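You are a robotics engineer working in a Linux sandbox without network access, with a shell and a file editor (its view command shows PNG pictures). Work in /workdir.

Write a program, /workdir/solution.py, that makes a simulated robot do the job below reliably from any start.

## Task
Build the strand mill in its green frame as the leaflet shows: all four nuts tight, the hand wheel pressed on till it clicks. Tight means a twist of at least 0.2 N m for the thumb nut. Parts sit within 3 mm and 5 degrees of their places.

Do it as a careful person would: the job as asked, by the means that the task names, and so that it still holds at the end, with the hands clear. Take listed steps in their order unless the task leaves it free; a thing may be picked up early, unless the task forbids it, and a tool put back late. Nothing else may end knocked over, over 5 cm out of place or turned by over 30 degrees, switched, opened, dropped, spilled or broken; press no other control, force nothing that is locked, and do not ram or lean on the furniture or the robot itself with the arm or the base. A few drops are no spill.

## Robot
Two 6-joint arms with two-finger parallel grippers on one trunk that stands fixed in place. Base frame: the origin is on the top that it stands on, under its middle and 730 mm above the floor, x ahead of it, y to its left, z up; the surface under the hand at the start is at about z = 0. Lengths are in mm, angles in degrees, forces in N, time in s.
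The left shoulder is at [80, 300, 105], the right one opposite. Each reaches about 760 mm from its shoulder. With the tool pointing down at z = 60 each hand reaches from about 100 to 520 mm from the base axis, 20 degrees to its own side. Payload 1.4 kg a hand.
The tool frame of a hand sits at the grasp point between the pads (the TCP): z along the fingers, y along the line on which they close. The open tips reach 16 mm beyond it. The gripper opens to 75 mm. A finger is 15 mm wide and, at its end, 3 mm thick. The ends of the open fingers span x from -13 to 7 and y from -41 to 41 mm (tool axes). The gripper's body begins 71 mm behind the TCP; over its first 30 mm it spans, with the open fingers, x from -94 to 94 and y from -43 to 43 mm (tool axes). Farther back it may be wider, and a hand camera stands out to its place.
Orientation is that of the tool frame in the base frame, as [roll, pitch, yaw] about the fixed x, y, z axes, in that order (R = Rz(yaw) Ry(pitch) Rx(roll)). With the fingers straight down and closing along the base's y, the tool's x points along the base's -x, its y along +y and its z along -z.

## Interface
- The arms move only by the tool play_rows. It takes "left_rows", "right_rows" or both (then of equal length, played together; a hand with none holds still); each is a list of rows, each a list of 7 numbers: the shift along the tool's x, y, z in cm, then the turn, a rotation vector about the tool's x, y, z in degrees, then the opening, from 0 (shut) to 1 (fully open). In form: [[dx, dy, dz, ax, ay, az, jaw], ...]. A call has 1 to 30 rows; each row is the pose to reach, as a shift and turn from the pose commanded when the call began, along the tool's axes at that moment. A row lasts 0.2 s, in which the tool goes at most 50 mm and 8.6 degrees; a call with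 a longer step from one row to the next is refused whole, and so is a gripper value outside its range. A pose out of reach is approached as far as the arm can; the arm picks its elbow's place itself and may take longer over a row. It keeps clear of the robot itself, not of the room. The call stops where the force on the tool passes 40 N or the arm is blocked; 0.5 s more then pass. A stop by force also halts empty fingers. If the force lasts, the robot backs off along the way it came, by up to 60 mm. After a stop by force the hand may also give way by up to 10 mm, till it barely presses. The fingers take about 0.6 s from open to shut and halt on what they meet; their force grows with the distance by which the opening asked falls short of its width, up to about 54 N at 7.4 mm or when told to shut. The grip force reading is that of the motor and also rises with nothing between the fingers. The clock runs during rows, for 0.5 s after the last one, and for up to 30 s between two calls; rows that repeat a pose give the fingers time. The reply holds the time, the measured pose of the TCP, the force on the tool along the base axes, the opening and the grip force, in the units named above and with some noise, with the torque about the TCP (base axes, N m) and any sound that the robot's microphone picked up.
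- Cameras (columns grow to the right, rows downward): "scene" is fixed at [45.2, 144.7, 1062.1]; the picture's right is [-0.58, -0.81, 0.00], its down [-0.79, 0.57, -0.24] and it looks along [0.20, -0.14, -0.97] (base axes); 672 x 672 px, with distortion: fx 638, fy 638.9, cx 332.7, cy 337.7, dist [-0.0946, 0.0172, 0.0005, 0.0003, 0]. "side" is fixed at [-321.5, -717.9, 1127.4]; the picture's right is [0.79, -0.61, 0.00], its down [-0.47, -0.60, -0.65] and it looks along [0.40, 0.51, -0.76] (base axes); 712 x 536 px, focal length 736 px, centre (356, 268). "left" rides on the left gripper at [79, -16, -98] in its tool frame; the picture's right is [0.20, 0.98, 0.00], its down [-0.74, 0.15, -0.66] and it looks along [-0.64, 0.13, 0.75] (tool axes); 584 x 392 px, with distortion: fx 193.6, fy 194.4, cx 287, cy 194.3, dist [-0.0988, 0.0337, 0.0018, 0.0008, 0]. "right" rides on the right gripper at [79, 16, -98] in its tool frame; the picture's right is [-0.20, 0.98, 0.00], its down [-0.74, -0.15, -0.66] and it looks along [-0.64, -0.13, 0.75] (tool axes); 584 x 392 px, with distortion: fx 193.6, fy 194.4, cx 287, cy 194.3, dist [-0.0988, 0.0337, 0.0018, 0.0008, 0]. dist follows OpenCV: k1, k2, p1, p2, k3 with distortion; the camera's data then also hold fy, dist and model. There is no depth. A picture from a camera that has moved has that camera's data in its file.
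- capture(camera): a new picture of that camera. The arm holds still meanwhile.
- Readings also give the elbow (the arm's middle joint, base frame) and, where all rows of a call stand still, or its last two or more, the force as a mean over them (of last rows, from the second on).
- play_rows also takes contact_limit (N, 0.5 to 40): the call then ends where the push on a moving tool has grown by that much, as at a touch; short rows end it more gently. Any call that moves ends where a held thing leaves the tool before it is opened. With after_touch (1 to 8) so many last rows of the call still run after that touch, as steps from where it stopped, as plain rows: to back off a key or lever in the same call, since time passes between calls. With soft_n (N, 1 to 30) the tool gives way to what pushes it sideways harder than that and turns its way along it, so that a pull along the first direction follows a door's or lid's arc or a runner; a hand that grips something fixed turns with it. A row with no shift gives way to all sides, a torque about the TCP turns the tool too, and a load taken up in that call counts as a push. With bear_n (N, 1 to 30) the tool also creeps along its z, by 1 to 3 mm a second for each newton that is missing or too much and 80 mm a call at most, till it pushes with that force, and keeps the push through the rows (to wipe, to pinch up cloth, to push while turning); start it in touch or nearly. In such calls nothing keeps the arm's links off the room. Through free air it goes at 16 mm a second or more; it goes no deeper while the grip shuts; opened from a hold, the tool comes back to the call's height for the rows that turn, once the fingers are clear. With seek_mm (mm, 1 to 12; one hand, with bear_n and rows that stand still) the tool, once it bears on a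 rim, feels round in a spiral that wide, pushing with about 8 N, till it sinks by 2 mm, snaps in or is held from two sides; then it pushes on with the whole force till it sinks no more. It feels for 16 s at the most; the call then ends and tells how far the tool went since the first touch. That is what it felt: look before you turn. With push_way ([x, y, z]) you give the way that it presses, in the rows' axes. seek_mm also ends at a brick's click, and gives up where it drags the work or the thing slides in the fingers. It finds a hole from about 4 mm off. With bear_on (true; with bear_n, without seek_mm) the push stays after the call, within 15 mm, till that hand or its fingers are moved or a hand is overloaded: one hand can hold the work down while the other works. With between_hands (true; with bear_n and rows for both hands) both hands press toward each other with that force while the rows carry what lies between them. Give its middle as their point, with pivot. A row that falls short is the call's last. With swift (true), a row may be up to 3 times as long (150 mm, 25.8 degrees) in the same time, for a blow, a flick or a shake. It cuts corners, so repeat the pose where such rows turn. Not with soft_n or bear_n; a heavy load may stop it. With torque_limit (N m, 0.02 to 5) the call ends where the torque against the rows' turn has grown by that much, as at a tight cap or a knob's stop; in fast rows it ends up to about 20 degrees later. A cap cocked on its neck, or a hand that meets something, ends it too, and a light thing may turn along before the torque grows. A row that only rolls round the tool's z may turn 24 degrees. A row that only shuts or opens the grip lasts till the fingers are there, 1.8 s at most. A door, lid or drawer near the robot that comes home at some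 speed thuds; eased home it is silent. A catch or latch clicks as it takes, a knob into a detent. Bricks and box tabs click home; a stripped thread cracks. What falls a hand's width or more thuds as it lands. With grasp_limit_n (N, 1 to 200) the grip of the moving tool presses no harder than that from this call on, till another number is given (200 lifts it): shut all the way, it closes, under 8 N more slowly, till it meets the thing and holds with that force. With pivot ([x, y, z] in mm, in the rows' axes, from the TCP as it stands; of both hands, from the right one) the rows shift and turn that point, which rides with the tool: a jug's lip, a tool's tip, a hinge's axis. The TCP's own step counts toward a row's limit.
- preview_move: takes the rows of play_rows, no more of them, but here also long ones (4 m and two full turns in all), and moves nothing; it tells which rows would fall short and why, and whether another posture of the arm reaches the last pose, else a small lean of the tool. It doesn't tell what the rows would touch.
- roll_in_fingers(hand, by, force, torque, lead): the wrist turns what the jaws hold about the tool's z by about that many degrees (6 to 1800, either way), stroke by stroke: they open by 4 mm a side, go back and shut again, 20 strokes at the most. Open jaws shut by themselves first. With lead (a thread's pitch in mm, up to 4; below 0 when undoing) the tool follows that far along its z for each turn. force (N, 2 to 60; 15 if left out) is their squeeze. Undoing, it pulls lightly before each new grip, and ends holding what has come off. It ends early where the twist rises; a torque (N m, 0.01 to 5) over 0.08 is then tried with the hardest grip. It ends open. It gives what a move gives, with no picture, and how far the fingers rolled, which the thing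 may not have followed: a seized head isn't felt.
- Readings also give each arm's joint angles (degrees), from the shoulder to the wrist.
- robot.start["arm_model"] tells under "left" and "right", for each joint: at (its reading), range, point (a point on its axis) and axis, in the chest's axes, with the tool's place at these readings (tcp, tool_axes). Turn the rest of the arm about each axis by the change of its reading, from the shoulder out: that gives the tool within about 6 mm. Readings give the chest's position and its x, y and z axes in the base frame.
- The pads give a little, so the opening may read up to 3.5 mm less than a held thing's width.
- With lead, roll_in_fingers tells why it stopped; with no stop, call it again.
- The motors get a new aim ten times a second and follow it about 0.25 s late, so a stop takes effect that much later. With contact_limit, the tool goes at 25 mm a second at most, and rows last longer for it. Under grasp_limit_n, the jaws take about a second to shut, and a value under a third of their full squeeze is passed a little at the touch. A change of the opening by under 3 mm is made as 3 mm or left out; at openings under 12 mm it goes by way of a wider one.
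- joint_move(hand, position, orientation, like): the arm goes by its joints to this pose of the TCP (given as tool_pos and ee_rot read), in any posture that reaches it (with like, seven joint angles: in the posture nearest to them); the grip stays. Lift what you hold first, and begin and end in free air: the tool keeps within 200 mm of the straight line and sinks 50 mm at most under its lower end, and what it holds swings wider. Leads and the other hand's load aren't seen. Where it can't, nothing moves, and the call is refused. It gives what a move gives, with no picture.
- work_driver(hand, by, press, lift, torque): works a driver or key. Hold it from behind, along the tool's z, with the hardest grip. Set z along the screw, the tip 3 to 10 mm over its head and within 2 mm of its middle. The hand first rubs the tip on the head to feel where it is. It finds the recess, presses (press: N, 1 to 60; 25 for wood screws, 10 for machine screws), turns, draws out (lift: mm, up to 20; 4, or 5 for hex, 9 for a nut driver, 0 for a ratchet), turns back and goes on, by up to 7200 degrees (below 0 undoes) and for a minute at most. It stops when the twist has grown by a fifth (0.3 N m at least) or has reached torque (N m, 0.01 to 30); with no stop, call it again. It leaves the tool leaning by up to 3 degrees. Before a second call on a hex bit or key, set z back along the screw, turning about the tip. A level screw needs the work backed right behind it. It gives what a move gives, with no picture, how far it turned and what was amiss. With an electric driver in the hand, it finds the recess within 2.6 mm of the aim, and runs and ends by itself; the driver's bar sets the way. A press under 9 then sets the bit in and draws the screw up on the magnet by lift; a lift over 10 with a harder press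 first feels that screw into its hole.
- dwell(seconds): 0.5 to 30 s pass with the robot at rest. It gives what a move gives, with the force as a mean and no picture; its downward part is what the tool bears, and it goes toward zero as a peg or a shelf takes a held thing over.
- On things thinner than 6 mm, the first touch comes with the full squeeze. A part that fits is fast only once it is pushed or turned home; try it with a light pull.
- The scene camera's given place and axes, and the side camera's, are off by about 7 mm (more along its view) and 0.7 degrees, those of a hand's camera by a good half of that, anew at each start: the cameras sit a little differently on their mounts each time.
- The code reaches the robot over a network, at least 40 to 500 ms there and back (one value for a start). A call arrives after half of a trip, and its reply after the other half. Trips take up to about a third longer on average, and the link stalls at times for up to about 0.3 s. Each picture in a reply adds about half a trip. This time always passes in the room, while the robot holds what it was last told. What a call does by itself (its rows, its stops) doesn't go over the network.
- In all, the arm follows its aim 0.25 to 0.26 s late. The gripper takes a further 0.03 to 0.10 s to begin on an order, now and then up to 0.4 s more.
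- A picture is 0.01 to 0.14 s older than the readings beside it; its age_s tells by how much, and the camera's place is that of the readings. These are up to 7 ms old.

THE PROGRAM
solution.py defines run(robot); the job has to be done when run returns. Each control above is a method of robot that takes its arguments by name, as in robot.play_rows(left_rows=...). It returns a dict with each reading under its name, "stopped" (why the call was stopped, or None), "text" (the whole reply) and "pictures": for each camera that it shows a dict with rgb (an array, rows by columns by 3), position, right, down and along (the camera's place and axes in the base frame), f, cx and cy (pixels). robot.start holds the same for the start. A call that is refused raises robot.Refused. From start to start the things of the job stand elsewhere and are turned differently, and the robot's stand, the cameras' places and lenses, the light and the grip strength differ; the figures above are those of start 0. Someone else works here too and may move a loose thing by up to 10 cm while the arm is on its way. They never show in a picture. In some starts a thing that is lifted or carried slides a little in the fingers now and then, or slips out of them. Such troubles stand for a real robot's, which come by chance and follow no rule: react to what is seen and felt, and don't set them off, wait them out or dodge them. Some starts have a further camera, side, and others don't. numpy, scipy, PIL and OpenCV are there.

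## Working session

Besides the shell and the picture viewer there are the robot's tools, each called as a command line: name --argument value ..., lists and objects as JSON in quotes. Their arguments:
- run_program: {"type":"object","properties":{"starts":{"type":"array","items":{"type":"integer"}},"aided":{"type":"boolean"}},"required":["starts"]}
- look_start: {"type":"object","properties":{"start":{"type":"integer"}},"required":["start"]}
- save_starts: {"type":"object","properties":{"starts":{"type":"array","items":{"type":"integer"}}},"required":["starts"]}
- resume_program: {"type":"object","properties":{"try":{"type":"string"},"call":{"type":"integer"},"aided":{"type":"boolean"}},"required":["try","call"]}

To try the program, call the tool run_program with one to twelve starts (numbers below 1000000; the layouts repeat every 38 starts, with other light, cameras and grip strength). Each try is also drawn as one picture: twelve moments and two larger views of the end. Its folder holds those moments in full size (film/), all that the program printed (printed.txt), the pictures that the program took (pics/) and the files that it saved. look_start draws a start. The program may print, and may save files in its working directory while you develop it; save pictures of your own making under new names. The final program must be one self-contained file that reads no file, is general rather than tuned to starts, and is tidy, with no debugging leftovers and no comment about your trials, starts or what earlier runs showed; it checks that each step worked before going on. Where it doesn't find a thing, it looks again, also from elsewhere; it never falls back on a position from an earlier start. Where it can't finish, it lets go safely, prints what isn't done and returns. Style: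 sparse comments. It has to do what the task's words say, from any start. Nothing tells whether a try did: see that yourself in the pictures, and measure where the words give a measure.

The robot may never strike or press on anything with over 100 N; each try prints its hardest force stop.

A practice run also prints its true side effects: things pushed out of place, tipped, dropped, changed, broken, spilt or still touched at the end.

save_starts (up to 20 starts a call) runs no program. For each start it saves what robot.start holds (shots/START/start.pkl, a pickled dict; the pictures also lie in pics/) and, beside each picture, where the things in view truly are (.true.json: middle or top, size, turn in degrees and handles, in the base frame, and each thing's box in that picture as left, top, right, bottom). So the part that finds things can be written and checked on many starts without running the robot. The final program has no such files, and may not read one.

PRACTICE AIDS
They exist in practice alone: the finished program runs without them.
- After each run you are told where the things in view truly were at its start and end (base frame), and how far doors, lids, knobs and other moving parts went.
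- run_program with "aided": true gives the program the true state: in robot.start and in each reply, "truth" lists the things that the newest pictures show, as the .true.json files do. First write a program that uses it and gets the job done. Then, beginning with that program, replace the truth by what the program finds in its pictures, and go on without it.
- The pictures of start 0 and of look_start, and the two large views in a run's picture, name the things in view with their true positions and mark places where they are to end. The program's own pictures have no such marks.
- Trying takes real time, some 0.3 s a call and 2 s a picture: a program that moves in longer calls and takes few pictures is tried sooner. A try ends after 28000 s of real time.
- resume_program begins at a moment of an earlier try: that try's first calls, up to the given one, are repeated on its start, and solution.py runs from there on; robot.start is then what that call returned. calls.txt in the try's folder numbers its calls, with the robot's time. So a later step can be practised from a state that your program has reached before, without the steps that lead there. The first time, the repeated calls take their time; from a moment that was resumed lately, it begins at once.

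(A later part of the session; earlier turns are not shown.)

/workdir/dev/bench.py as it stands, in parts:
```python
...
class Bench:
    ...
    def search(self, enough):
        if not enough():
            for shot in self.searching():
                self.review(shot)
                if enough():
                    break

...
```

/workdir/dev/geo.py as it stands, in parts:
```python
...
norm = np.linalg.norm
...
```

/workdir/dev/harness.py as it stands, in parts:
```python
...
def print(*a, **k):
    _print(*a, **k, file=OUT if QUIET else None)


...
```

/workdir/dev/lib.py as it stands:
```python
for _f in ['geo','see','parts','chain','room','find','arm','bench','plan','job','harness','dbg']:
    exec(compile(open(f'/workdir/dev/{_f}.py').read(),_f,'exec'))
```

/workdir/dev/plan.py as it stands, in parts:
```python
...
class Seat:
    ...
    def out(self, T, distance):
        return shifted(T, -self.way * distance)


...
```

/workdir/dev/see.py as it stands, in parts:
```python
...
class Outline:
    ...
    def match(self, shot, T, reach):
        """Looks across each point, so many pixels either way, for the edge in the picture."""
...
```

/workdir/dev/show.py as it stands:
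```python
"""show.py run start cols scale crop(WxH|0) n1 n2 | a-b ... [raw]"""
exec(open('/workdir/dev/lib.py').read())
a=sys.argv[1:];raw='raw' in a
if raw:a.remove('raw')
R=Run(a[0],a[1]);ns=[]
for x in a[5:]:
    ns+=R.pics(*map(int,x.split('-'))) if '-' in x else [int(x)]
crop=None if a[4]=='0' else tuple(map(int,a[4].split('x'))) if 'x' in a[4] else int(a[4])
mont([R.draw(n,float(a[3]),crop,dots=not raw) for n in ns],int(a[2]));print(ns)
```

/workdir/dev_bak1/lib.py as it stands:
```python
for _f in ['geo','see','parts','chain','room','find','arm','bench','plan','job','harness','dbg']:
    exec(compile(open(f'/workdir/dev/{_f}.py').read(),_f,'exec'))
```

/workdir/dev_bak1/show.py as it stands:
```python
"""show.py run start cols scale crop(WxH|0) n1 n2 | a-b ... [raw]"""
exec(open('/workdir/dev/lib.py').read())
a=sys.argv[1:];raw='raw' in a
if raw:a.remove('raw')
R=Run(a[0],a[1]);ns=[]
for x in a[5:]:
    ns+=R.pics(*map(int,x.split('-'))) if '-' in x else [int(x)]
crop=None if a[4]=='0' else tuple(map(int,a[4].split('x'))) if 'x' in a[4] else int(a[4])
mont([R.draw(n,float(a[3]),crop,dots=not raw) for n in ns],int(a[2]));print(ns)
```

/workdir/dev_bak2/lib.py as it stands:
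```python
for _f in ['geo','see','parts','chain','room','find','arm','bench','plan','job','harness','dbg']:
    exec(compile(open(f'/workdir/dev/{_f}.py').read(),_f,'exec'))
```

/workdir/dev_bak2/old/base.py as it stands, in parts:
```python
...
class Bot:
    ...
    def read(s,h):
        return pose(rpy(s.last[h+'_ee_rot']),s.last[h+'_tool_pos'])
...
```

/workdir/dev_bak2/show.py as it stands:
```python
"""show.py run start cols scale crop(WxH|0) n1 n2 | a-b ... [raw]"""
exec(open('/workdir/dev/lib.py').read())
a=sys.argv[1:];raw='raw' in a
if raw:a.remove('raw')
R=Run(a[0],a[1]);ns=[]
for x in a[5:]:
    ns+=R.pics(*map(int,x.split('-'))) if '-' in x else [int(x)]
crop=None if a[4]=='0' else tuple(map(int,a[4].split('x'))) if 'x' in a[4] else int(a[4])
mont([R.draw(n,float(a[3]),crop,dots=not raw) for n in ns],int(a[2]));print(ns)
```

```bash
cd /workdir/dev; sed -n 36,186p ../runs/025_start2/out.txt | grep -v -e '  frame' -e '  spot' | cut -c1-210
```

```text
leaflet [154.  30.] -7.0 7.061989388068517
# 22 surveyed t=59
plan brass block [ 98.89 211.05  13.  ] right lower left brass block 10 21.0
  recognise 24 [('brass', '0.00/0', '1.0')]
  recognise 26 [('brass', '0.00/0 0.00/0', '1.0'), ('brass', '0.00/0 0.00/0', '1.0')]
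  recognise 28 [('brass', '0.00/0 0.00/0 0.00/0', '1.0'), ('brass', '0.00/0 0.00/0 0.00/0', '1.0'), ('brass', '0.00/0 0.00/0 0.00/0', '1.0')]
forget brass block [ 98.89 211.05  13.  ] 28
part brass block [170.14 262.87  13.  ] 54 1.0 0.91 0.48 28
# 28 done t=74
plan brass block [168.76 261.38  13.  ] left None 30 0.0
  recognise 35 [('brass', '0.90/103', '1.0'), ('brass', '0.91/62', '1.0'), ('brass', '0.73/23', '-1.0')]
  locate brass block 0.90 a0.83 n117 s1.2 True 35 [ 0.15 -1.73  0.04] [-0.63 -0.28 -1.54  0.18 -0.14 -0.1 ]
# 35 done t=95
plan brass block [165.03 261.61  13.  ] left None 30 0.0
  locate brass block 0.88 a0.85 n131 s1.3 True 42 [0.42 0.84 0.  ] [ 0.8  -0.1   1.   -0.04  0.06  0.03]
  locate brass block 0.84 a0.83 n128 s0.5 True 44 [-0.34  0.64  0.05] [-0.19  0.08 -0.14 -0.02 -0.08  0.01]
  locate brass block 0.79 a0.81 n95 s0.2 True 49 [-0.78 -1.38  0.03] [ 0.03  0.11 -0.05 -0.02 -0.04  0.01]
  gap 28.4 29.0 57.0
  grip 0.69 n96 s0.8 52 [ 0.24 -0.12  0.48 -0.01  0.03  0.01] free 0.70 n98 [ 0.23 -0.14  0.4  -0.03  0.36  0.  ]
  grip 0.74 n89 s0.2 54 [ 0.05 -0.03 -0.07  0.    0.02  0.01] free 0.74 n90 [ 0.04 -0.05 -0.17  0.03  0.39  0.08]
>> set down brass block [-159.52  201.35] -7 63
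# 66 done t=136
plan brass block [-159.52  201.35   13.  ] right lower right brass block 8 21.0
  recognise 69 [('brass', '0.68/78', '1.0'), ('brass', '0.64/30', '1.0'), ('brass', '0.63/20', '-1.0')]
  locate brass block 0.68 a0.80 n94 s0.4 True 69 [ 0.17  0.3  -0.18] [-0.04  0.42 -0.03  0.06 -0.11 -0.01]
# 69 done t=147
plan brass block [-162.18  201.8    13.  ] right lower right brass block 8 21.0
  locate brass block 0.74 a0.71 n110 s0.6 True 71 [ 0.29  1.29 -0.62] [ 0.01  0.22  0.57 -0.05 -0.03  0.02]
  locate brass block 0.67 a0.72 n108 s0.6 True 74 [-0.2   0.2  -0.15] [-0.19  0.42 -0.2  -0.09 -0.14  0.03]
  locate brass block 0.67 a0.68 n117 s0.3 True 76 [ 0.25 -0.76 -0.56] [-0.03  0.12 -0.03  0.05 -0.06 -0.01]
  gap 18.2 18.8 56.5
  grip 0.76 n101 s0.7 79 [-0.21 -0.08 -0.31  0.06  0.02 -0.08] free 0.76 n100 [-0.2  -0.03 -0.3   0.14 -0.05 -0.23]
  grip 0.69 n88 s0.4 83 [ 0.11  0.04 -0.29 -0.04  0.02 -0.02] free 0.69 n89 [ 0.07  0.02 -0.44 -0.29  0.43 -0.17]
  hover 99 [-0.04 -0.83  0.81  0.19  0.2   0.05] -> [-0.39 -0.2  -0.5  -0.1   0.47 -0.2 ]
  grip 0.68 n76 s0.3 85 [-0.04 -0.01 -0.09 -0.03  0.05 -0.01] free 0.67 n76 [-0.17 -0.02 -0.14 -0.28  0.73 -0.14]
  hover 88 [-0.3  -0.39  0.41  0.1   0.44  0.27] -> [-0.08 -0.18 -0.35 -0.03  0.5  -0.23]
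  press 81.5 lag [-0.08  0.38 -0.1 ] force [3.5 2.3 1.6] 86
  press 79.0 lag [-0.46  0.04 -0.09] force [2.4 2.3 1.5] 87
  press 76.5 lag [-0.62  0.44  0.32] force [ 2.5  1.6 -1.1] 88
lower right brass block right felt [ 0.62 -0.44  0.  ] 88
  press 65.6 lag [-0.37  0.55 -0.19] force [1.7 1.2 0.5] 89
  press 58.1 lag [-0.24  0.37 -0.19] force [2.2 1.7 0. ] 90
  press 50.7 lag [-0.44  0.47  0.4 ] force [2.3 1.7 0.9] 91
  press 43.3 lag [-0.13 -0.1  -0.2 ] force [ 0.6  0.7 -0.3] 92
  press 35.9 lag [-0.13 -0.   -0.  ] force [3.9 1.4 0.1] 93
  press 28.4 lag [-0.32  0.12 -0.72] force [0.9 1.1 0.1] 94
  press 21.0 lag [-0.35  0.06 -0.95] force [0.3 0.1 0.3] 95
  check lower right brass block 0.51 a0.66 n19 [-0.09 -0.8  -0.57] 98
# 98 done t=183
plan brass block [-208.57  289.01   13.  ] left None 34 0.0
  recognise 106 [('brass', '0.73/91', '1.0'), ('brass', '0.73/54', '1.0'), ('brass', '0.63/22', '-1.0')]
  locate brass block 0.72 a0.80 n108 s0.6 True 106 [-0.76 -0.96  0.03] [-0.63 -0.05 -0.76  0.01 -0.25  0.  ]
# 106 done t=199
plan brass block [-209.27  290.49   13.  ] left None 35 0.0
  locate brass block 0.81 a0.84 n143 s1.0 True 113 [ 0.49  1.7  -0.74] [-0.68  0.32  0.81 -0.05 -0.16 -0.  ]
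  locate brass block 0.91 a0.89 n158 s0.8 True 115 [-0.31 -0.83 -0.3 ] [-0.67 -0.07  0.07  0.01 -0.24  0.  ]
  locate brass block 0.90 a0.87 n170 s0.6 True 118 [-0.35 -0.78  0.42] [-0.59 -0.25 -0.16  0.06 -0.19  0.01]
  gap 28.4 29.0 56.7
  grip 0.84 n125 s0.8 121 [ 0.19 -0.1   0.62 -0.02  0.07 -0.02] free 0.84 n125 [ 0.09 -0.09  0.7  -0.1   0.27 -0.14]
  grip 0.77 n114 s0.3 123 [-0.08  0.03  0.13 -0.03  0.   -0.01] free 0.78 n114 [-0.15  0.03  0.21 -0.16  0.06 -0.08]
>> set down brass block [-159.52  201.35] -5 130
# 133 done t=232
plan brass block [-159.52  201.35   13.  ] right lower left brass block 9 21.0
  recognise 136 [('brass', '0.78/88', '1.0'), ('brass', '0.78/53', '1.0'), ('brass', '0.66/21', '-1.0')]
  locate brass block 0.77 a0.82 n103 s0.6 True 136 [-0.48  0.11  0.02] [ 0.25 -0.06  0.32  0.12  0.02 -0.01]
# 136 done t=242
plan brass block [-159.33  200.97   13.  ] right lower left brass block 9 21.0
  locate brass block 0.68 a0.82 n105 s0.4 True 138 [ 0.5   0.96 -0.07] [ 0.1  -0.07  0.21  0.05  0.05 -0.02]
  locate brass block 0.68 a0.81 n110 s0.2 True 141 [-0.04  1.01  0.15] [ 0.03 -0.06 -0.01 -0.04  0.    0.02]
  locate brass block 0.61 a0.77 n106 s0.7 True 146 [ 0.7  -0.54 -0.02] [ 0.06 -0.07  0.31 -0.02  0.04  0.  ]
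  gap 18.2 18.8 57.1
  grip 0.71 n101 s0.8 149 [-0.18 -0.08 -0.27  0.06 -0.1  -0.07] free 0.73 n106 [ 0.18 -0.   -0.4   0.17 -1.18 -0.32]
>> !stopped 150 stopped in row 5 (right hand): the held thing left the tool; the commanded pose is now the measured 
>> TROUBLE 150 the right arm stopped in row 5 (right hand): the held thing left the tool; the commanded p
>> forget brass block [-135.94  183.72  103.06] 150
>> part brass block [-141.3   250.14   13.  ] -89 -1.0 0.45 0.56 152
  recognise 154 [('brass', '0.87/75', '0.0'), ('brass', '0.37/34', '-1.0'), ('brass', '0.41/31', '0.0')]
  recognise 156 [('brass', '0.92/79 0.87/75', '0.0'), ('brass', '0.87/75 0.92/79', '0.0'), ('brass', '0.92/56 0.87/53', '0.0')]
  locate brass block 0.92 a0.88 n106 s0.8 True 156 [ 0.3  0.  -0. ] [ 0.18 -0.27  0.67  0.12  0.   -0.03]
# 156 done t=273
plan brass block [-69.31 162.28  13.  ] left None 76 0.0
  recognise 195 [('brass', '0.63/65', '-1.0'), ('brass', '0.63/39', '-1.0'), ('brass', '0.63/20', '1.0')]
  locate brass block 0.64 a0.73 n83 s0.5 True 195 [ 0.16 -0.1  -0.11] [-0.05 -0.02 -0.27 -0.04  0.02  0.01]
# 195 done t=302
plan brass block [-70.06 162.36  13.  ] left None 76 0.0
  locate brass block 0.88 a0.87 n145 s0.5 True 215 [ 1.64  0.03 -0.95] [-0.42 -0.01 -0.2   0.05 -0.02 -0.03]
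  locate brass block 0.76 a0.78 n120 s0.7 True 219 [ 0.72 -0.51 -0.75] [-0.29  0.02 -0.01  0.08  0.   -0.06]
  locate brass block 0.58 a0.77 n93 s1.0 True 222 [ 0.3  -0.56 -2.51] [-0.12  0.06 -0.36 -0.08  0.07  0.06]
  gap 18.5 18.8 57.3
  grip 0.63 n88 s2.2 225 [-0.31  0.33 -0.15 -0.17  0.06  0.23] free 0.67 n94 [-0.66  0.18  0.34 -0.52  1.47  0.72]
>> slid brass block 225 [-0.66  0.18  0.34 -0.52  1.47  0.72]
  grip 0.61 n85 s0.4 227 [ 0.13  0.05  0.08 -0.01 -0.01  0.05] free 0.67 n93 [-0.82  0.14  1.55 -0.18  3.64 -0.06]
>> set down brass block [ 19.7  473.62] -3 236
# 239 done t=352
plan brass block [ 19.7  473.62  13.  ] left None 68 0.0
  recognise 280 [('brass', '0.77/87', '-1.0'), ('brass', '0.77/52', '-1.0'), ('brass', '0.68/23', '1.0')]
  locate brass block 0.77 a0.82 n103 s0.6 True 280 [ 0.16  0.55 -0.02] [ 0.27  0.04  0.18  0.2   0.11 -0.05]
# 280 done t=378
plan brass block [ 19.81 474.69  13.  ] left None 68 0.0
  locate brass block 0.42 a0.58 n67 s1.8 True 301 [ 1.07  0.11 -1.39] [ 1.81 -1.23 -2.19  0.64  0.35  0.38]
  locate brass block 0.61 a0.68 n107 s3.5 True 304 [-1.09 -2.5   1.87] [-0.17 -1.89 -3.39  1.02  0.42  0.77]
  locate brass block 0.51 a0.66 n101 s0.9 True 309 [1.98 1.73 0.15] [ 1.01  0.09 -0.18  0.    0.06 -0.05]
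  gap 18.2 18.8 57.1
  grip 0.47 n76 s1.3 312 [-0.02 -0.16  0.78  0.06  0.15  0.03] free 0.51 n75 [-1.12 -0.09  1.15 -0.28  4.49  0.32]
  grip 0.57 n92 s0.7 314 [ 0.03  0.03 -0.4   0.05  0.15  0.02] free 0.62 n85 [-0.05 -0.04 -0.84 -0.04  1.74  0.  ]
>> set down brass block [ 19.7  473.62] -1 322
# 325 done t=427
plan brass block [ 19.7  473.62  14.4 ] left lower left brass block 12 0.0
  recognise 347 [('brass', '0.57/58', '-1.0'), ('brass', '0.78/46', '0.0'), ('brass', '0.50/15', '1.0')]
  locate brass block 0.36 a0.50 n47 s1.7 True 347 [ 0.4  -0.53 -0.79] [-0.32 -0.09 -1.24 -0.09 -0.11 -0.01]
# 347 done t=440
plan brass block [ 19.16 475.87  13.  ] left None 68 0.0
  locate brass block 0.41 a0.67 n68 s0.8 True 366 [3.19 3.84 1.  ] [-0.37 -0.48 -0.54  0.16  0.02  0.12]
  locate brass block 0.40 a0.63 n71 s0.5 True 371 [-1.19 -0.94  1.08] [ 0.24  0.14 -0.09  0.02 -0.08  0.02]
>> TROUBLE 375 the left hand does not get to the brass block
plan brass block [ 17.65 472.7   13.  ] left None 69 0.0
  recognise 415 [('brass', '0.78/65', '0.0'), ('brass', '0.48/45', '-1.0'), ('brass', '0.48/33', '0.0')]
  recognise 417 [('brass', '0.78/65 0.81/73', '0.0'), ('brass', '0.80/73 0.78/65', '0.0'), ('brass', '0.54/55 0.51/49', '-1.0')]
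  locate brass block 0.79 a0.87 n100 s1.4 True 417 [ 0.   -0.97 -0.  ] [ 0.58 -0.3   0.88  0.17 -0.01 -0.05]
# 417 done t=498
plan brass block [ 16.84 475.56  14.4 ] left lower left brass block 12 0.0
  locate brass block 0.65 a0.70 n84 s1.0 True 419 [-0.   -1.45  0.  ] [ 0.35 -1.27  0.02  0.34 -0.05  0.13]
  locate brass block 0.60 a0.72 n87 s1.4 True 424 [ 0.    0.41 -0.  ] [-0.49  0.26  0.71 -0.01 -0.27 -0.02]
  locate brass block 0.62 a0.73 n100 s2.2 True 427 [0.   0.56 0.  ] [-0.54  0.24  0.98  0.05 -0.24 -0.  ]
  gap 18.2 18.8 57.0
  grip 0.64 n84 s2.5 430 [ 1.19  0.07 -2.18  0.03  0.05  0.01] free 0.65 n86 [ 1.75 -0.1  -3.34  0.06 -0.42 -0.05]
  grip 0.31 n37 s1.5 435 [-1.37  0.07 -0.27  0.01 -0.05 -0.01] free 0.57 n69 [ 1.83  0.39  0.26 -2.12 -9.4  -0.4 ]
>> slid brass block 435 [ 1.83  0.39  0.26 -2.12 -9.4  -0.4 ]
  hover 99 [ 0.73 -0.6  -0.21  0.4   0.    0.09] -> [-0.47 -1.54  0.14  0.43 -9.43  1.53]
  grip 0.69 n85 s1.3 440 [-0.26  0.12  0.32 -0.19 -0.08 -0.11] free 0.74 n92 [ 0.06  0.13 -0.15 -0.75  0.07 -0.78]
  hover 99 [ 0.9   0.73  0.53  0.06  0.06 -0.16] -> [-0.07  0.24  0.24 -0.16  0.02  0.38]
  grip 0.67 n80 s1.1 445 [-0.08  0.05  0.05 -0.18 -0.06 -0.11] free 0.74 n89 [ 0.38  0.   -0.8  -0.69  0.35 -0.85]
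  hover 88 [-0.3  -1.05 -0.68  0.16  0.07 -0.09] -> [-0.62 -1.17  2.06 -0.04  0.05  0.23]
  grip 0.69 n85 s1.0 450 [-0.09  0.01  0.06 -0.12 -0.04 -0.14] free 0.74 n93 [ 0.34 -0.02 -0.8  -0.52  0.69 -0.95]
  hover 88 [ 0.83 -0.17  0.26 -0.18  0.09  0.03] -> [-0.78 -0.31 -0.12  0.19  0.1   0.39]
  press 81.5 lag [ 0.16  0.06 -0.02] force [ 0.7 -3.4  2.6] 451
  press 79.0 lag [-0.86  0.75 -2.03] force [-1.6 -2.3  3.3] 452
  press 76.5 lag [-1.04  0.49 -4.08] force [-1.4 -1.3  7.1] 453
```

```bash
cd /workdir/dev; python3 show.py 25 2 4 2.2 390 417 427 430 435 440 450 560-612; sed -n 258,306p ../runs/025_start2/out.txt | grep -v -e '  frame' -e '  spot' | cut -c1-190
```

```text
[417, 427, 430, 435, 440, 450, 587, 589, 591, 593, 597, 600, 606, 610]
  grip 0.71 n95 s1.1 556 [ 0.69  0.04 -0.74  0.01 -0.01 -0.08] free 0.70 n93 [ 2.1  -0.19 -2.37 -0.42 -0.31 -0.7 ]
>> set down brass block [-59.92 174.81] 3 560
# 563 done t=674
plan brass block [-59.92 174.81  14.4 ] right lower left brass block 14 0.0
  recognise 587 [('brass', '0.81/70', '0.0'), ('brass', '0.80/49', '0.0'), ('brass', '0.41/37', '-1.0')]
  recognise 589 [('brass', '0.81/70 0.69/61', '0.0'), ('brass', '0.69/61 0.80/69', '0.0'), ('brass', '0.41/37 0.59/57', '-1.0')]
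  locate brass block 0.69 a0.73 n87 s0.3 True 589 [ 0.    0.17 -0.  ] [-0.01 -0.06  0.15  0.06  0.01 -0.02]
# 589 done t=700
plan brass block [-60.82 179.04  14.4 ] right lower left brass block 17 12.0
  locate brass block 0.73 a0.79 n94 s1.2 True 591 [ 0.   -0.12  0.  ] [ 1.42 -0.23 -0.35 -0.26  0.18 -0.13]
  locate brass block 0.70 a0.82 n99 s0.2 True 593 [ 0.   -0.06  0.  ] [ 0.11  0.01 -0.11  0.01  0.03  0.01]
  locate brass block 0.62 a0.68 n99 s1.4 True 597 [0.   0.02 0.  ] [ 0.4   0.05 -0.71  0.2   0.08  0.15]
  gap 18.2 18.8 56.9
  grip 0.78 n70 s1.6 600 [ 0.98  0.   -1.07  0.01  0.22 -0.01] free 0.74 n71 [ 0.59 -0.05 -0.89  0.14  1.27 -0.25]
  grip 0.58 n47 s1.4 606 [-1.    0.07  0.83 -0.02 -0.13 -0.02] free 0.62 n50 [-1.19  0.    1.1   0.06 -0.96 -0.23]
  hover 99 [-0.94  0.3   0.01  0.1  -0.44  0.05] -> [ 1.28  0.8   2.15  0.12 -0.58  0.09]
  grip 0.45 n37 s0.5 610 [ 0.29  0.05 -0.21  0.01  0.06 -0.  ] free 0.51 n38 [ 1.35  0.16 -1.27 -0.02  0.01  0.21]
  hover 88 [-0.28  0.15  0.21  0.08 -0.06  0.21] -> [-0.41  1.13 -0.15  0.2   0.09  0.09]
  press 81.5 lag [ 0.27 -1.   -0.87] force [ 0.3 -0.6  0.2] 611
  press 79.0 lag [-0.38 -0.76 -2.46] force [ 0.1 -0.3  2.4] 612
  press 76.5 lag [-0.94 -0.1  -3.78] force [0.  0.3 1.1] 613
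>> peck lower left brass block [0.94 0.1  0.  ] -2.7 613
  press 81.5 lag [ 0.21 -0.59 -1.34] force [1.  0.1 1.8] 617
  press 79.0 lag [-0.91 -1.26 -2.79] force [-0.1  0.   2.7] 618
>> peck lower left brass block [-0.09  1.26  0.  ] -1.2 618
  press 81.5 lag [-0.01  0.02 -1.96] force [0.2 1.1 2.1] 622
  press 79.0 lag [-0.94 -0.54 -3.61] force [0.9 2.6 1.2] 623
>> peck lower left brass block [-0.06  0.04  0.  ] -0.4 623
  press 81.5 lag [ 0.08 -0.48 -1.8 ] force [1.6 2.  1. ] 627
  press 79.0 lag [-0.72 -0.96 -3.14] force [2.4 3.2 0.1] 628
>> peck lower left brass block [-0.28 -0.04  0.  ] -0.9 628
  press 81.5 lag [ 1.07  1.09 -1.62] force [-0.3  1.2  2.2] 632
  press 79.0 lag [-0.26  0.14 -3.6 ] force [0.4 0.8 2. ] 633
>> peck lower left brass block [-0.74 -1.64  0.  ] -0.4 633
  press 81.5 lag [ 0.57  0.06 -1.64] force [ 0.5 -0.5  2.1] 637
  press 79.0 lag [-0.97 -1.3  -3.88] force [0.6 0.8 2.6] 638
>> peck lower left brass block [-1.03  1.3   0.  ] -0.1 638
  press 81.5 lag [-0.19  0.94 -0.78] force [0.2 0.4 0.3] 642
  press 79.0 lag [-0.64 -0.59 -2.36] force [1.7 3.  0.1] 643
  press 76.5 lag [-0.4  -0.82 -2.89] force [1.9 1.7 0.6] 644
>> peck lower left brass block [ 1.4  -0.68  0.  ] -3.6 644
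  press 81.5 lag [ 0.59  0.14 -1.72] force [0.  0.3 2. ] 648
  press 79.0 lag [-0.99 -0.71 -3.85] force [-0.4 -0.2  2.6] 649
>> peck lower left brass block [-1.01  0.21  0.  ] -0.1 649
  press 81.5 lag [-0.31  1.43  0.32] force [0.4 1.5 1.8] 653
  press 79.0 lag [-0.53  1.85 -0.11] force [-0.4  0.1 -0.2] 654
  press 76.5 lag [-0.18  1.6   0.58] force [-0.6  0.4  0.5] 655
```

View /workdir/m1.png

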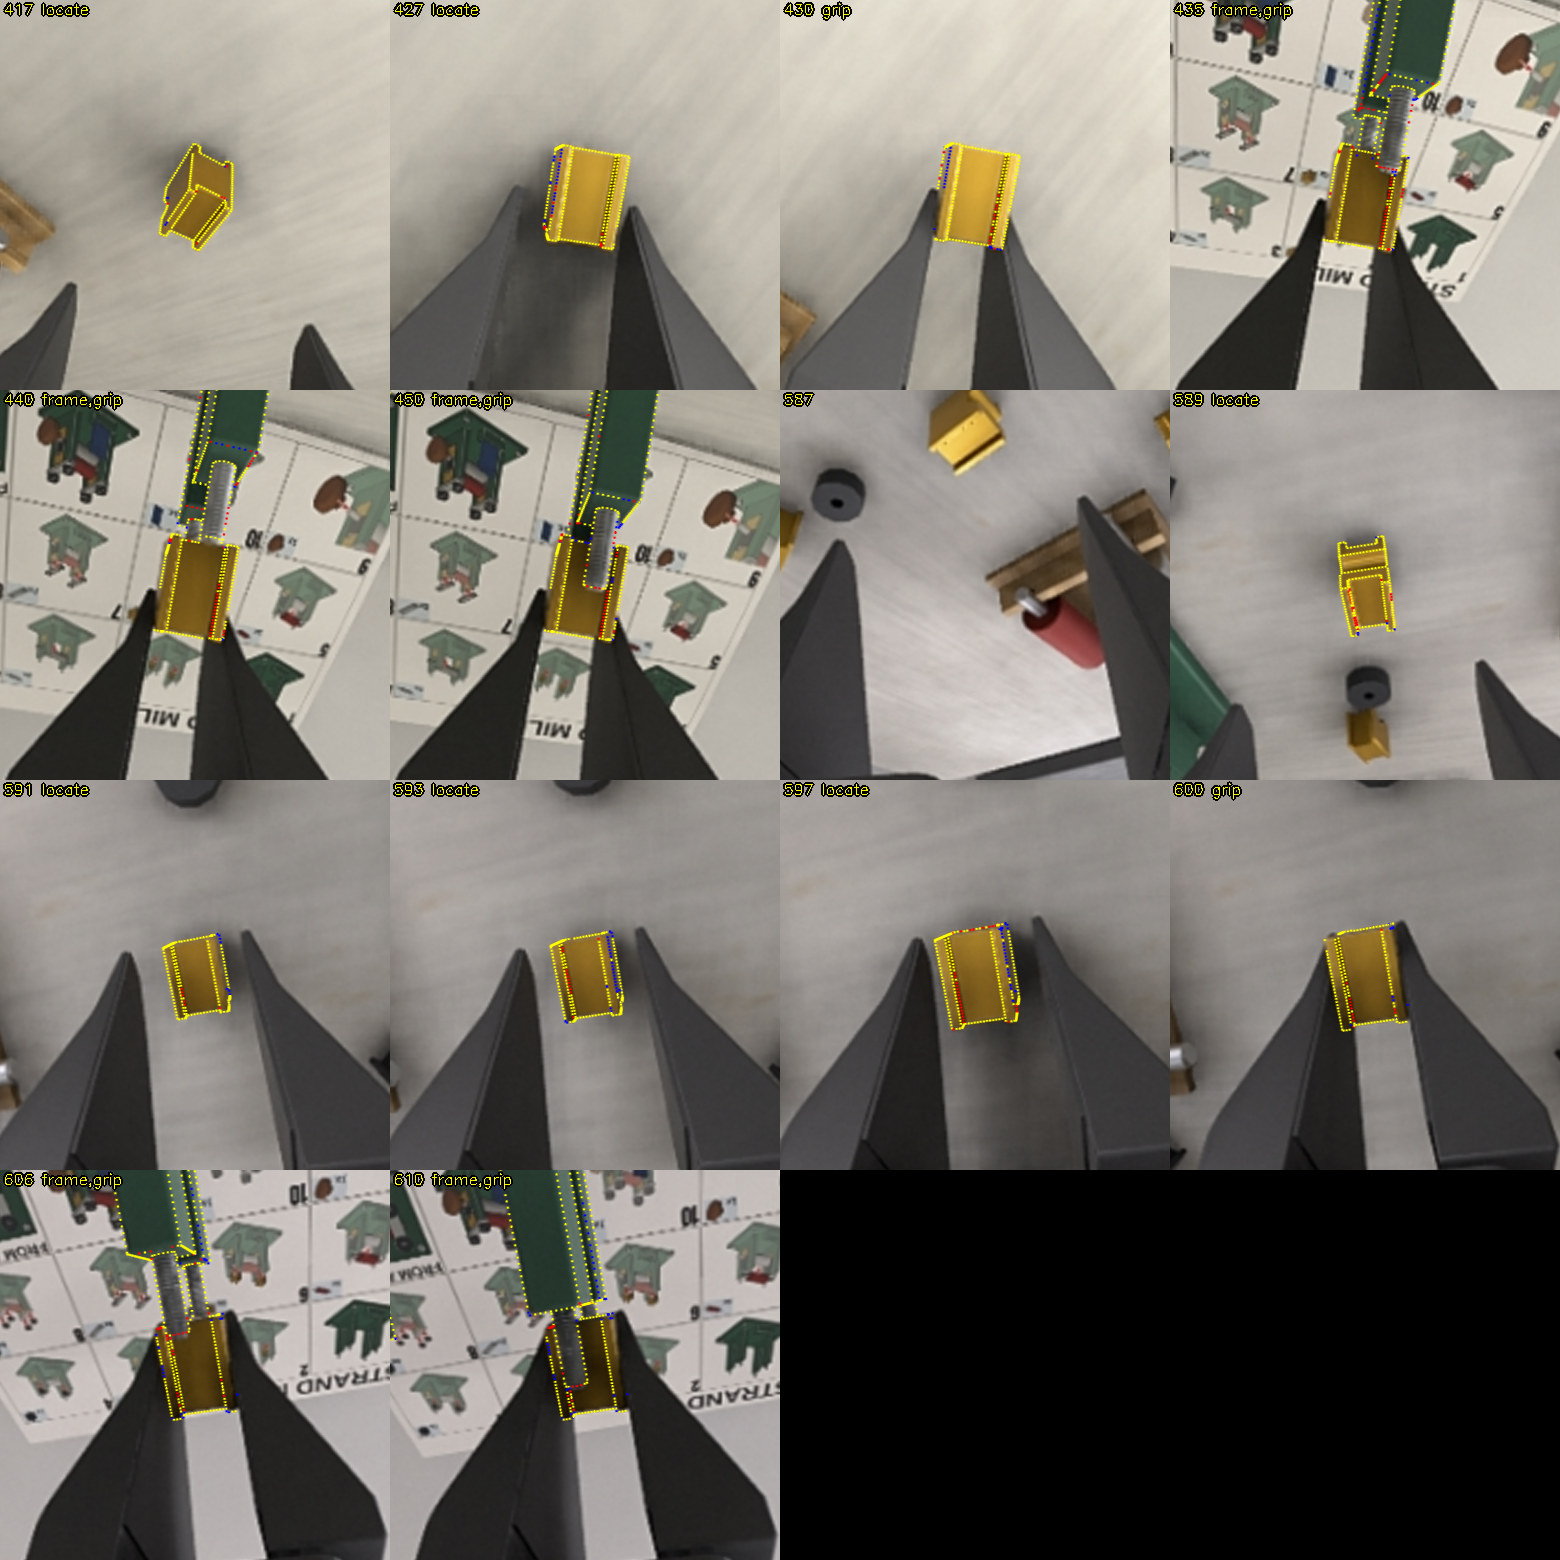

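```bash
cd /workdir/dev; python3 - <<'E'
exec(open('lib.py').read())
R=Run(25,2)
fr=[t for l in R.log.values() for t in l[2].get('truth') or [] if 'frame' in t['name']][0];print(fr)
j=R.job(22)
for n in (427,430,435,440,445,450,556,597,600,606,610):
    ts=[t for t in R.log[n][2]['truth'] if 'brass' in t['name']]
    p=R.log[n][2]['pictures'];p=list(p.values())[0]
    t=min(ts,key=lambda t:norm(np.array(t['centre'])-p['position']))
    print(n,{k:v for k,v in t.items() if k not in('name','box')})
E
```

```text
Traceback (most recent call last):
  File "<stdin>", line 3, in <module>
IndexError: list index out of range
```

```bash
cd /workdir/dev; python3 - <<'E'
exec(open('lib.py').read())
R=Run(25,2)
print(sorted({t['name'] for l in R.log.values() for t in l[2].get('truth') or []}))
for n in (427,430,435,440,445,450,556,597,600,606,610):
    ts=[t for t in R.log[n][2]['truth'] if 'brass' in t['name']]
    p=R.log[n][2]['pictures'];p=list(p.values())[0]
    t=min(ts,key=lambda t:norm(np.array(t['centre'])-p['position']))
    print(n,{k:v for k,v in t.items() if k not in('name','box')})
E
```

```text
['black spacer block', 'blue strand guide', 'brass bearing block', 'clamp bar', 'red rubber roller', 'steel roller', 'thumb nut', 'wooden hand wheel']
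427 {'centre': [351.0, 383.0, 15.0], 'size': [19.0, 29.0, 26.0], 'yaw': 29.0, 'tilt': 90, 'foot_top_z': [0.0, 29.0]}
430 {'centre': [353.0, 383.0, 44.0], 'size': [19.0, 29.0, 26.0], 'yaw': 29.0, 'tilt': 90, 'foot_top_z': [29.0, 58.0]}
435 {'centre': [332.0, -48.0, 156.0], 'size': [19.0, 29.0, 26.0], 'yaw': 90.0, 'tilt': 1, 'foot_top_z': [143.0, 170.0]}
440 {'centre': [332.0, -46.0, 157.0], 'size': [19.0, 29.0, 26.0], 'yaw': 88.0, 'tilt': 9, 'foot_top_z': [142.0, 172.0]}
445 {'centre': [331.0, -47.0, 148.0], 'size': [19.0, 29.0, 26.0], 'yaw': 88.0, 'tilt': 9, 'foot_top_z': [133.0, 163.0]}
450 {'centre': [331.0, -47.0, 145.0], 'size': [19.0, 29.0, 26.0], 'yaw': 88.0, 'tilt': 9, 'foot_top_z': [130.0, 161.0]}
556 {'centre': [275.0, 88.0, 46.0], 'size': [19.0, 29.0, 26.0], 'yaw': -89.0, 'tilt': 97, 'foot_top_z': [29.0, 62.0]}
597 {'centre': [274.0, 89.0, 15.0], 'size': [19.0, 29.0, 26.0], 'yaw': -91.0, 'tilt': 90, 'foot_top_z': [0.0, 29.0]}
600 {'centre': [274.0, 90.0, 42.0], 'size': [19.0, 29.0, 26.0], 'yaw': -91.0, 'tilt': 90, 'foot_top_z': [27.0, 57.0]}
606 {'centre': [334.0, -44.0, 159.0], 'size': [19.0, 29.0, 26.0], 'yaw': 90.0, 'tilt': 1, 'foot_top_z': [146.0, 172.0]}
610 {'centre': [332.0, -43.0, 146.0], 'size': [19.0, 29.0, 26.0], 'yaw': 90.0, 'tilt': 0, 'foot_top_z': [133.0, 159.0]}
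```

```bash
cd /workdir/dev; cat > s1.py <<'E'
exec(open('lib.py').read())
import re,os
N={'brass':'brass','black':'spacer','steel':'steel roller','red':'red'}
for d in sorted(glob.glob('/workdir/runs/0[12]*_start*/out.txt')):
    run,st=re.search(r'(\d+)_start(\d+)',d).groups()
    if int(run)<17 or int(run)==24: continue
    L=open(d).read().split('\n');R=None
    for i,l in enumerate(L):
        m=re.match(r'>> slid (.*) (\d+) (\[.*\])',l)
        if m:
            R=R or Run(run,st);n=int(m[2]);key=m[1].split()[0]
            ts=[t for t in R.log[n][2].get('truth') or [] if key in t['name']]
            p=list(R.log[n][2]['pictures'].values())[0]
            t=min(ts,key=lambda t:norm(np.array(t['centre'])-p['position']),default={})
            g=re.search(r'grip (\S+ n\S+).*free (\S+ n\S+)',L[i-1])
            print(run,st,n,m[1],m[3],g and g.groups(),'true tilt',t.get('tilt'),'z',t and t['centre'][2])
E
python3 s1.py
```

```text
023 1 910 hand wheel [ 0.3  -0.25 -1.83 -1.58 -1.5   1.34] ('0.31 n65', '0.49 n102') true tilt 3 z 48.0
023 3 220 spacer block [-1.33 -0.02 -1.92  0.18  0.42  0.28] ('0.53 n76', '0.87 n123') true tilt 1 z 47.0
023 4 70 brass block [ 3.14  0.06  5.23  0.05  5.4  -0.12] ('0.25 n28', '0.60 n64') true tilt 4 z 152.0
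025 2 225 brass block [-0.66  0.18  0.34 -0.52  1.47  0.72] ('0.63 n88', '0.67 n94') true tilt 90 z 9.0
025 2 435 brass block [ 1.83  0.39  0.26 -2.12 -9.4  -0.4 ] ('0.31 n37', '0.57 n69') true tilt 1 z 156.0
025 5 120 steel roller [ 0.24 -0.32 -1.41  0.22  5.62 -0.17] ('0.29 n67', '0.53 n122') true tilt 94 z 154.0
025 6 848 thumb nut [-0.65 -0.29  0.08  0.29 -0.36 -0.02] ('0.96 n81', '0.96 n81') true tilt 0 z 39.0
```

```bash
cd /workdir/dev; cat > s2.py <<'E'
exec(open('lib.py').read())
import re,os
tot=0
for d in sorted(glob.glob('/workdir/runs/0[12]*_start*/out.txt')):
    run,st=re.search(r'(\d+)_start(\d+)',d).groups()
    if int(run)<int(sys.argv[1]) or int(run)==24: continue
    L=open(d).read().split('\n');R=Run(run,st);cur=None;seq=[]
    def flush():
        global tot
        if seq:
            tot+=1
            if max(s[1] for s in seq)>=3: print(run,st,cur,' '.join('%d:%d(%s)'%s for s in seq))
        seq.clear()
    for i,l in enumerate(L):
        m=re.match(r'plan (\w+ \w+)',l)
        if m: flush();cur=m[1]
        if l.startswith('  hover'):
            k=max(k for k in range(i) if L[k].startswith('  grip'));g=re.match(r'  grip (\S+) n(\S+) s\S+ (\d+).*free \S+ n(\S+)',L[k])
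            if not g: continue
            n=int(g[3]);key={'spacer':'spacer','red':'red','steel':'steel roller','strand':'guide','hand':'wheel'}.get(cur.split()[0],cur.split()[0])
            ts=[t for t in R.log[n][2].get('truth') or [] if key in t['name']]
            p=list(R.log[n][2]['pictures'].values())[0]
            t=min(ts,key=lambda t:norm(np.array(t['centre'])-np.array(p['position'])-110*np.array(p['along'])),default=None)
            if t: seq.append((n,abs((t['tilt']+45)%90-45),g[2]+'/'+g[4]))
    flush()
print(tot)
E
python3 s2.py 20
```

```text
Traceback (most recent call last):
  File "/workdir/dev/s2.py", line 20, in <module>
    n=int(g[3]);key={'spacer':'spacer','red':'red','steel':'steel roller','strand':'guide','hand':'wheel'}.get(cur.split()[0],cur.split()[0])
                                                                                                               ^^^^^^^^^
AttributeError: 'NoneType' object has no attribute 'split'
```

```bash
cd /workdir/dev; sed -i 's/            if not g: continue/            if not g or not cur: continue/' s2.py; python3 s2.py 20
```

```text
023 2 brass block 303:3(92/103) 308:3(72/86)
023 4 brass block 70:4(28/64) 75:1(59/59)
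023 5 brass block 76:3(76/76) 81:3(58/58)
025 2 brass block 435:1(37/69) 440:9(85/92) 445:9(80/89) 450:9(85/93)
025 5 steel roller 120:4(67/122) 124:1(99/99) 127:1(111/111) 132:0(39/41) 137:1(47/46)
025 6 steel roller 146:0(160/161) 148:0(166/166) 151:3(37/47)
149
```

```bash
cd /workdir/dev; f(){ awk -v a="$2" -v b="$3" 'NR>=a&&NR<=b' ../runs/025_start$1/out.txt | grep -v -e '  frame' -e '  spot' | cut -c1-170; }; n=$(grep -n 'plan strand guide' ../runs/025_start7/out.txt | tail -1 | cut -d: -f1); f 7 $n 9999 | head -70;  n=$(grep -n 'plan strand guide' ../runs/025_start8/out.txt | tail -1 | cut -d: -f1); f 8 $n 9999 | head -60
```

```text
plan strand guide [  -2.11 -318.66   46.  ] right strand guide 3 0.0
  holder 0.46 a0.82 n135 s0.7 True [ 0.67 -0.42  0.17]
  locate strand guide 0.59 a0.84 n83 s0.1 True 950 [0.02 0.06 0.13] [-0.    0.   -0.03  0.01 -0.01 -0.  ]
  holder 0.49 a0.85 n150 s0.5 True [ 0.08  0.12 -0.13]
  locate strand guide 0.70 a0.90 n105 s0.3 True 953 [ 0.03  0.09 -0.05] [ 0.01 -0.    0.02  0.02  0.01 -0.  ]
  holder 0.42 a0.87 n144 s0.4 True [-0.14 -0.17  0.09]
  locate strand guide 0.53 a0.92 n89 s0.2 True 955 [-0.06 -0.2   0.01] [-0.02 -0.    0.01  0.01  0.   -0.  ]
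  gap 4.9 6 55.8
  grip 0.70 n119 s2.4 958 [-1.06  0.2   1.45  0.24 -0.13 -0.06] free 0.71 n123 [-1.63  0.06  2.71  0.23 -0.05 -0.19]
  grip 0.63 n111 s0.6 963 [-0.27 -0.06 -0.14  0.02 -0.07 -0.06] free 0.63 n113 [-0.04 -0.01 -0.31  0.05 -0.31 -0.11]
  hover 31 [-0.99 -0.73 -0.05 -0.01 -0.3   0.14] -> [-0.4   1.82  0.43  0.27  0.09 -0.04]
  grip 0.61 n109 s0.3 968 [ 0.14 -0.    0.21  0.02 -0.05 -0.  ] free 0.61 n109 [ 0.52  0.04  0.06  0.06 -0.38  0.03]
  hover 21 [-2.14  1.4  -1.36  0.23 -0.4  -0.12] -> [-1.05  2.47  1.72  0.47 -0.32 -0.14]
  grip 0.58 n98 s0.5 973 [-0.23  0.05 -0.09  0.06  0.08 -0.03] free 0.59 n99 [-1.02  0.01  0.28  0.03  0.81 -0.11]
  hover 21 [ 0.5  -1.11  0.4   0.13  0.08 -0.02] -> [ 0.55 -0.14 -0.63 -0.19 -0.11 -0.03]
  press 14.5 lag [-1.42  2.35 -0.23] force [1.6 2.2 3.3] 974
  press 12.0 lag [-1.38  2.48 -2.27] force [-0.7  1.1  3.5] 975
  press 9.5 lag [-0.94  2.54 -4.45] force [1.6 3.2 8.5] 976
>> peck strand guide [ 0.94 -2.54  0.  ] -2.1 976
  press 14.5 lag [2.47 0.36 0.1 ] force [2.9 3.6 5.8] 980
  press 12.0 lag [ 2.47  0.52 -1.99] force [2.1 2.4 8. ] 981
  press 9.5 lag [ 2.41  1.08 -4.07] force [ 2.2  1.1 11.7] 982
>> peck strand guide [-2.41 -1.08  0.  ] -2.4 982
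  press 14.5 lag [ 1.36  2.21 -0.6 ] force [0.  0.5 0.5] 986
  press 12.0 lag [ 0.93  2.6  -2.5 ] force [1.1 3.6 5.8] 987
  press 9.5 lag [ 1.17  2.69 -4.33] force [0.2 3.7 9.3] 988
>> peck strand guide [-1.17 -2.69  0.  ] -2.2 988
  press 14.5 lag [ 1.78  1.73 -0.75] force [3.5 3.8 2. ] 992
  press 12.0 lag [ 1.93  1.88 -2.75] force [2.  1.8 3.1] 993
>> peck strand guide [-1.93 -1.88  0.  ] -1.2 993
  press 14.5 lag [ 1.29  1.32 -0.43] force [1.8 2.4 2.6] 997
  press 12.0 lag [ 1.73  1.48 -2.46] force [2.3 1.7 6.7] 998
  press 9.5 lag [ 1.9   1.64 -4.13] force [ 2.3  2.4 13. ] 999
>> peck strand guide [-1.9  -1.64  0.  ] -2.4 999
  press 14.5 lag [ 0.49  1.01 -0.23] force [1.5 3.  4.6] 1002
  press 12.0 lag [ 0.69  0.95 -2.33] force [1.6 3.1 6.5] 1003
  press 9.5 lag [ 0.93  1.28 -4.43] force [ 1.7  2.7 11.5] 1004
>> peck strand guide [-0.93 -1.28  0.  ] -2.1 1004
  press 14.5 lag [ 0.8   0.89 -0.28] force [1.9 2.9 0.6] 1008
  press 12.0 lag [ 0.73  1.33 -2.41] force [-0.5  1.1  2.8] 1009
  press 9.5 lag [ 0.97  1.36 -4.44] force [2.3 2.1 9.3] 1010
>> peck strand guide [-0.97 -0.86  0.  ] -2.1 1010
  press 14.5 lag [0.45 1.83 0.09] force [1.1 2.6 4.8] 1014
  press 12.0 lag [ 0.45  2.03 -2.12] force [2.  3.9 8.6] 1015
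  press 9.5 lag [ 0.83  2.13 -4.17] force [ 0.6  3.7 10.4] 1016
>> peck strand guide [-0.33 -1.63  0.  ] -2.3 1016
  press 14.5 lag [1.06 2.01 0.02] force [0.6 0.3 2.2] 1020
  press 12.0 lag [ 1.26  2.11 -1.98] force [-0.9 -1.3  5.9] 1021
  press 9.5 lag [ 1.09  2.25 -4.01] force [ 1.9  1.8 10.9] 1022
>> peck strand guide [-0.59 -1.75  0.  ] -2.5 1022
  press 14.5 lag [ 0.5   0.76 -1.34] force [-0.4  0.3  1. ] 1026
  press 12.0 lag [ 0.47  0.01 -0.18] force [1.5 1.8 1.2] 1027
  press 9.5 lag [0.04 0.13 0.29] force [2.5 2.9 1.3] 1028
strand guide right felt [0.46 0.37 0.  ] 1028
  press -2.0 lag [-0.75  0.61 -4.92] force [-3.5 -4.3  8. ] 1029
  press 1.9 lag [-0.81  0.62 -2.24] force [-4.  -5.6  0.5] 1030
  check strand guide 0.55 a0.86 n75 [-1.27  0.19 -0.35] 1033
# 1033 done t=2005
>> done 16 of 16
>> calls 1034 cpu 51
plan strand guide [   0.42 -319.16   46.  ] right strand guide 3 0.0
  holder 0.62 a0.83 n178 s0.7 True [-0.69 -1.08 -0.05]
  locate strand guide 0.72 a0.86 n104 s0.1 True 980 [-0.   -0.17  0.06] [ 0.03 -0.   -0.01 -0.01 -0.01  0.  ]
  holder 0.57 a0.80 n178 s0.5 True [ 0.08  0.1  -0.25]
  locate strand guide 0.65 a0.81 n101 s0.3 True 982 [ 0.03 -0.04  0.11] [ 0.01 -0.01  0.04 -0.01 -0.    0.01]
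  holder 0.53 a0.78 n170 s0.9 True [-0.09 -0.44 -0.24]
  locate strand guide 0.57 a0.85 n98 s0.2 True 986 [-0.01 -0.18  0.07] [ 0.01 -0.01  0.05 -0.01  0.01  0.  ]
  gap 5.1 6 50.3
  grip 0.51 n95 s1.2 989 [ 0.39  0.06  0.18  0.09  0.13 -0.18] free 0.54 n99 [-0.43 -0.04  1.59 -0.04  0.6  -0.67]
  grip 0.65 n122 s1.5 993 [ 0.09  0.05  0.96  0.2  -0.16 -0.  ] free 0.67 n125 [ 0.61  0.15  0.69  0.28 -0.69  0.01]
  hover 31 [-0.74 -0.7  -0.36  0.14 -0.26 -0.16] -> [ 0.48  0.73 -0.84  0.45 -0.31  0.05]
  grip 0.67 n118 s0.8 998 [-0.19  0.    0.32  0.13 -0.09  0.03] free 0.66 n118 [ 0.23  0.06 -0.06  0.18 -0.44  0.13]
  hover 21 [-0.23  0.56  0.53 -0.15  0.03 -0.01] -> [-1.01  0.34 -0.88 -0.02  0.14  0.07]
  press 14.5 lag [ 1.59  0.56 -0.08] force [3.3 4.4 2.5] 999
  press 12.0 lag [ 2.04  0.9  -1.99] force [1.3 2.8 7. ] 1000
  press 9.5 lag [ 1.84  1.11 -4.19] force [ 1.9  2.2 10.3] 1001
>> peck strand guide [-1.84 -1.11  0.  ] -2.3 1001
  press 14.5 lag [0.87 1.16 0.12] force [1.8 2.3 2.6] 1005
  press 12.0 lag [ 0.88  1.05 -2.08] force [0.5 0.8 6.3] 1006
  press 9.5 lag [ 0.92  1.   -4.18] force [1.7 1.6 9.2] 1007
>> peck strand guide [-0.92 -1.    0.  ] -2.3 1007
  press 14.5 lag [0.9  1.42 0.14] force [2.7 3.1 3.1] 1011
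  press 12.0 lag [ 1.    1.42 -1.66] force [2.3 2.4 7.9] 1012
  press 9.5 lag [ 1.44  1.39 -3.99] force [ 2.1  1.6 10.2] 1013
>> peck strand guide [-0.94 -0.89  0.  ] -2.5 1013
  press 14.5 lag [ 0.09  1.24 -1.32] force [1.1 1.6 1.3] 1017
  press 12.0 lag [ 0.25  1.1  -1.88] force [1.5 1.4 4.9] 1018
  press 9.5 lag [ 0.46  1.15 -3.84] force [2.4 3.3 9.6] 1019
>> peck strand guide [ 0.04 -0.65  0.  ] -2.7 1019
  press 14.5 lag [ 0.8   0.63 -0.49] force [-0.5 -0.5  1. ] 1023
  press 12.0 lag [ 0.99  1.09 -1.76] force [2.9 2.8 6.7] 1024
  press 9.5 lag [ 0.69  1.41 -3.89] force [1.4 1.4 9.9] 1025
>> peck strand guide [-0.19 -0.41  0.  ] -2.6 1025
  press 14.5 lag [ 0.24  0.92 -1.31] force [-0.4 -0.5  1.3] 1029
  press 12.0 lag [ 0.74  1.06 -1.85] force [1.1 2.6 6.1] 1030
  press 9.5 lag [ 0.59  1.56 -3.75] force [ 1.   1.9 10.3] 1031
>> peck strand guide [ 0.41 -0.56  0.  ] -2.7 1031
  press 14.5 lag [ 1.09  1.5  -1.18] force [0.3 0.  0.5] 1035
  press 12.0 lag [ 0.98  1.5  -2.08] force [2.  2.3 8.2] 1036
  press 9.5 lag [ 1.56  1.33 -3.72] force [ 1.7  1.1 10.6] 1037
>> peck strand guide [-1.56  0.17  0.  ] -2.8 1037
  press 14.5 lag [ 0.81  0.37 -0.58] force [-0.3 -1.   0.6] 1041
  press 12.0 lag [ 0.24 -0.32 -0.12] force [1.5 1.8 0.7] 1042
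  press 9.5 lag [ 0.13 -0.41 -1.12] force [0.2 0.8 0.9] 1043
  press 7.0 lag [-0.1  -0.2  -1.13] force [-0.1  0.5  3. ] 1044
strand guide right felt [0.6 1.7 0. ] 1044
  press -2.0 lag [ 0.24  0.46 -5.77] force [-1.2 -1.2 12. ] 1045
  press 2.8 lag [ 0.38  0.32 -1.63] force [-4.2 -6.   4.4] 1046
  check strand guide 0.65 a0.76 n97 [-0.82  0.13 -0.71] 1049
# 1049 done t=1830
>> done 16 of 16
>> calls 1050 cpu 58
```

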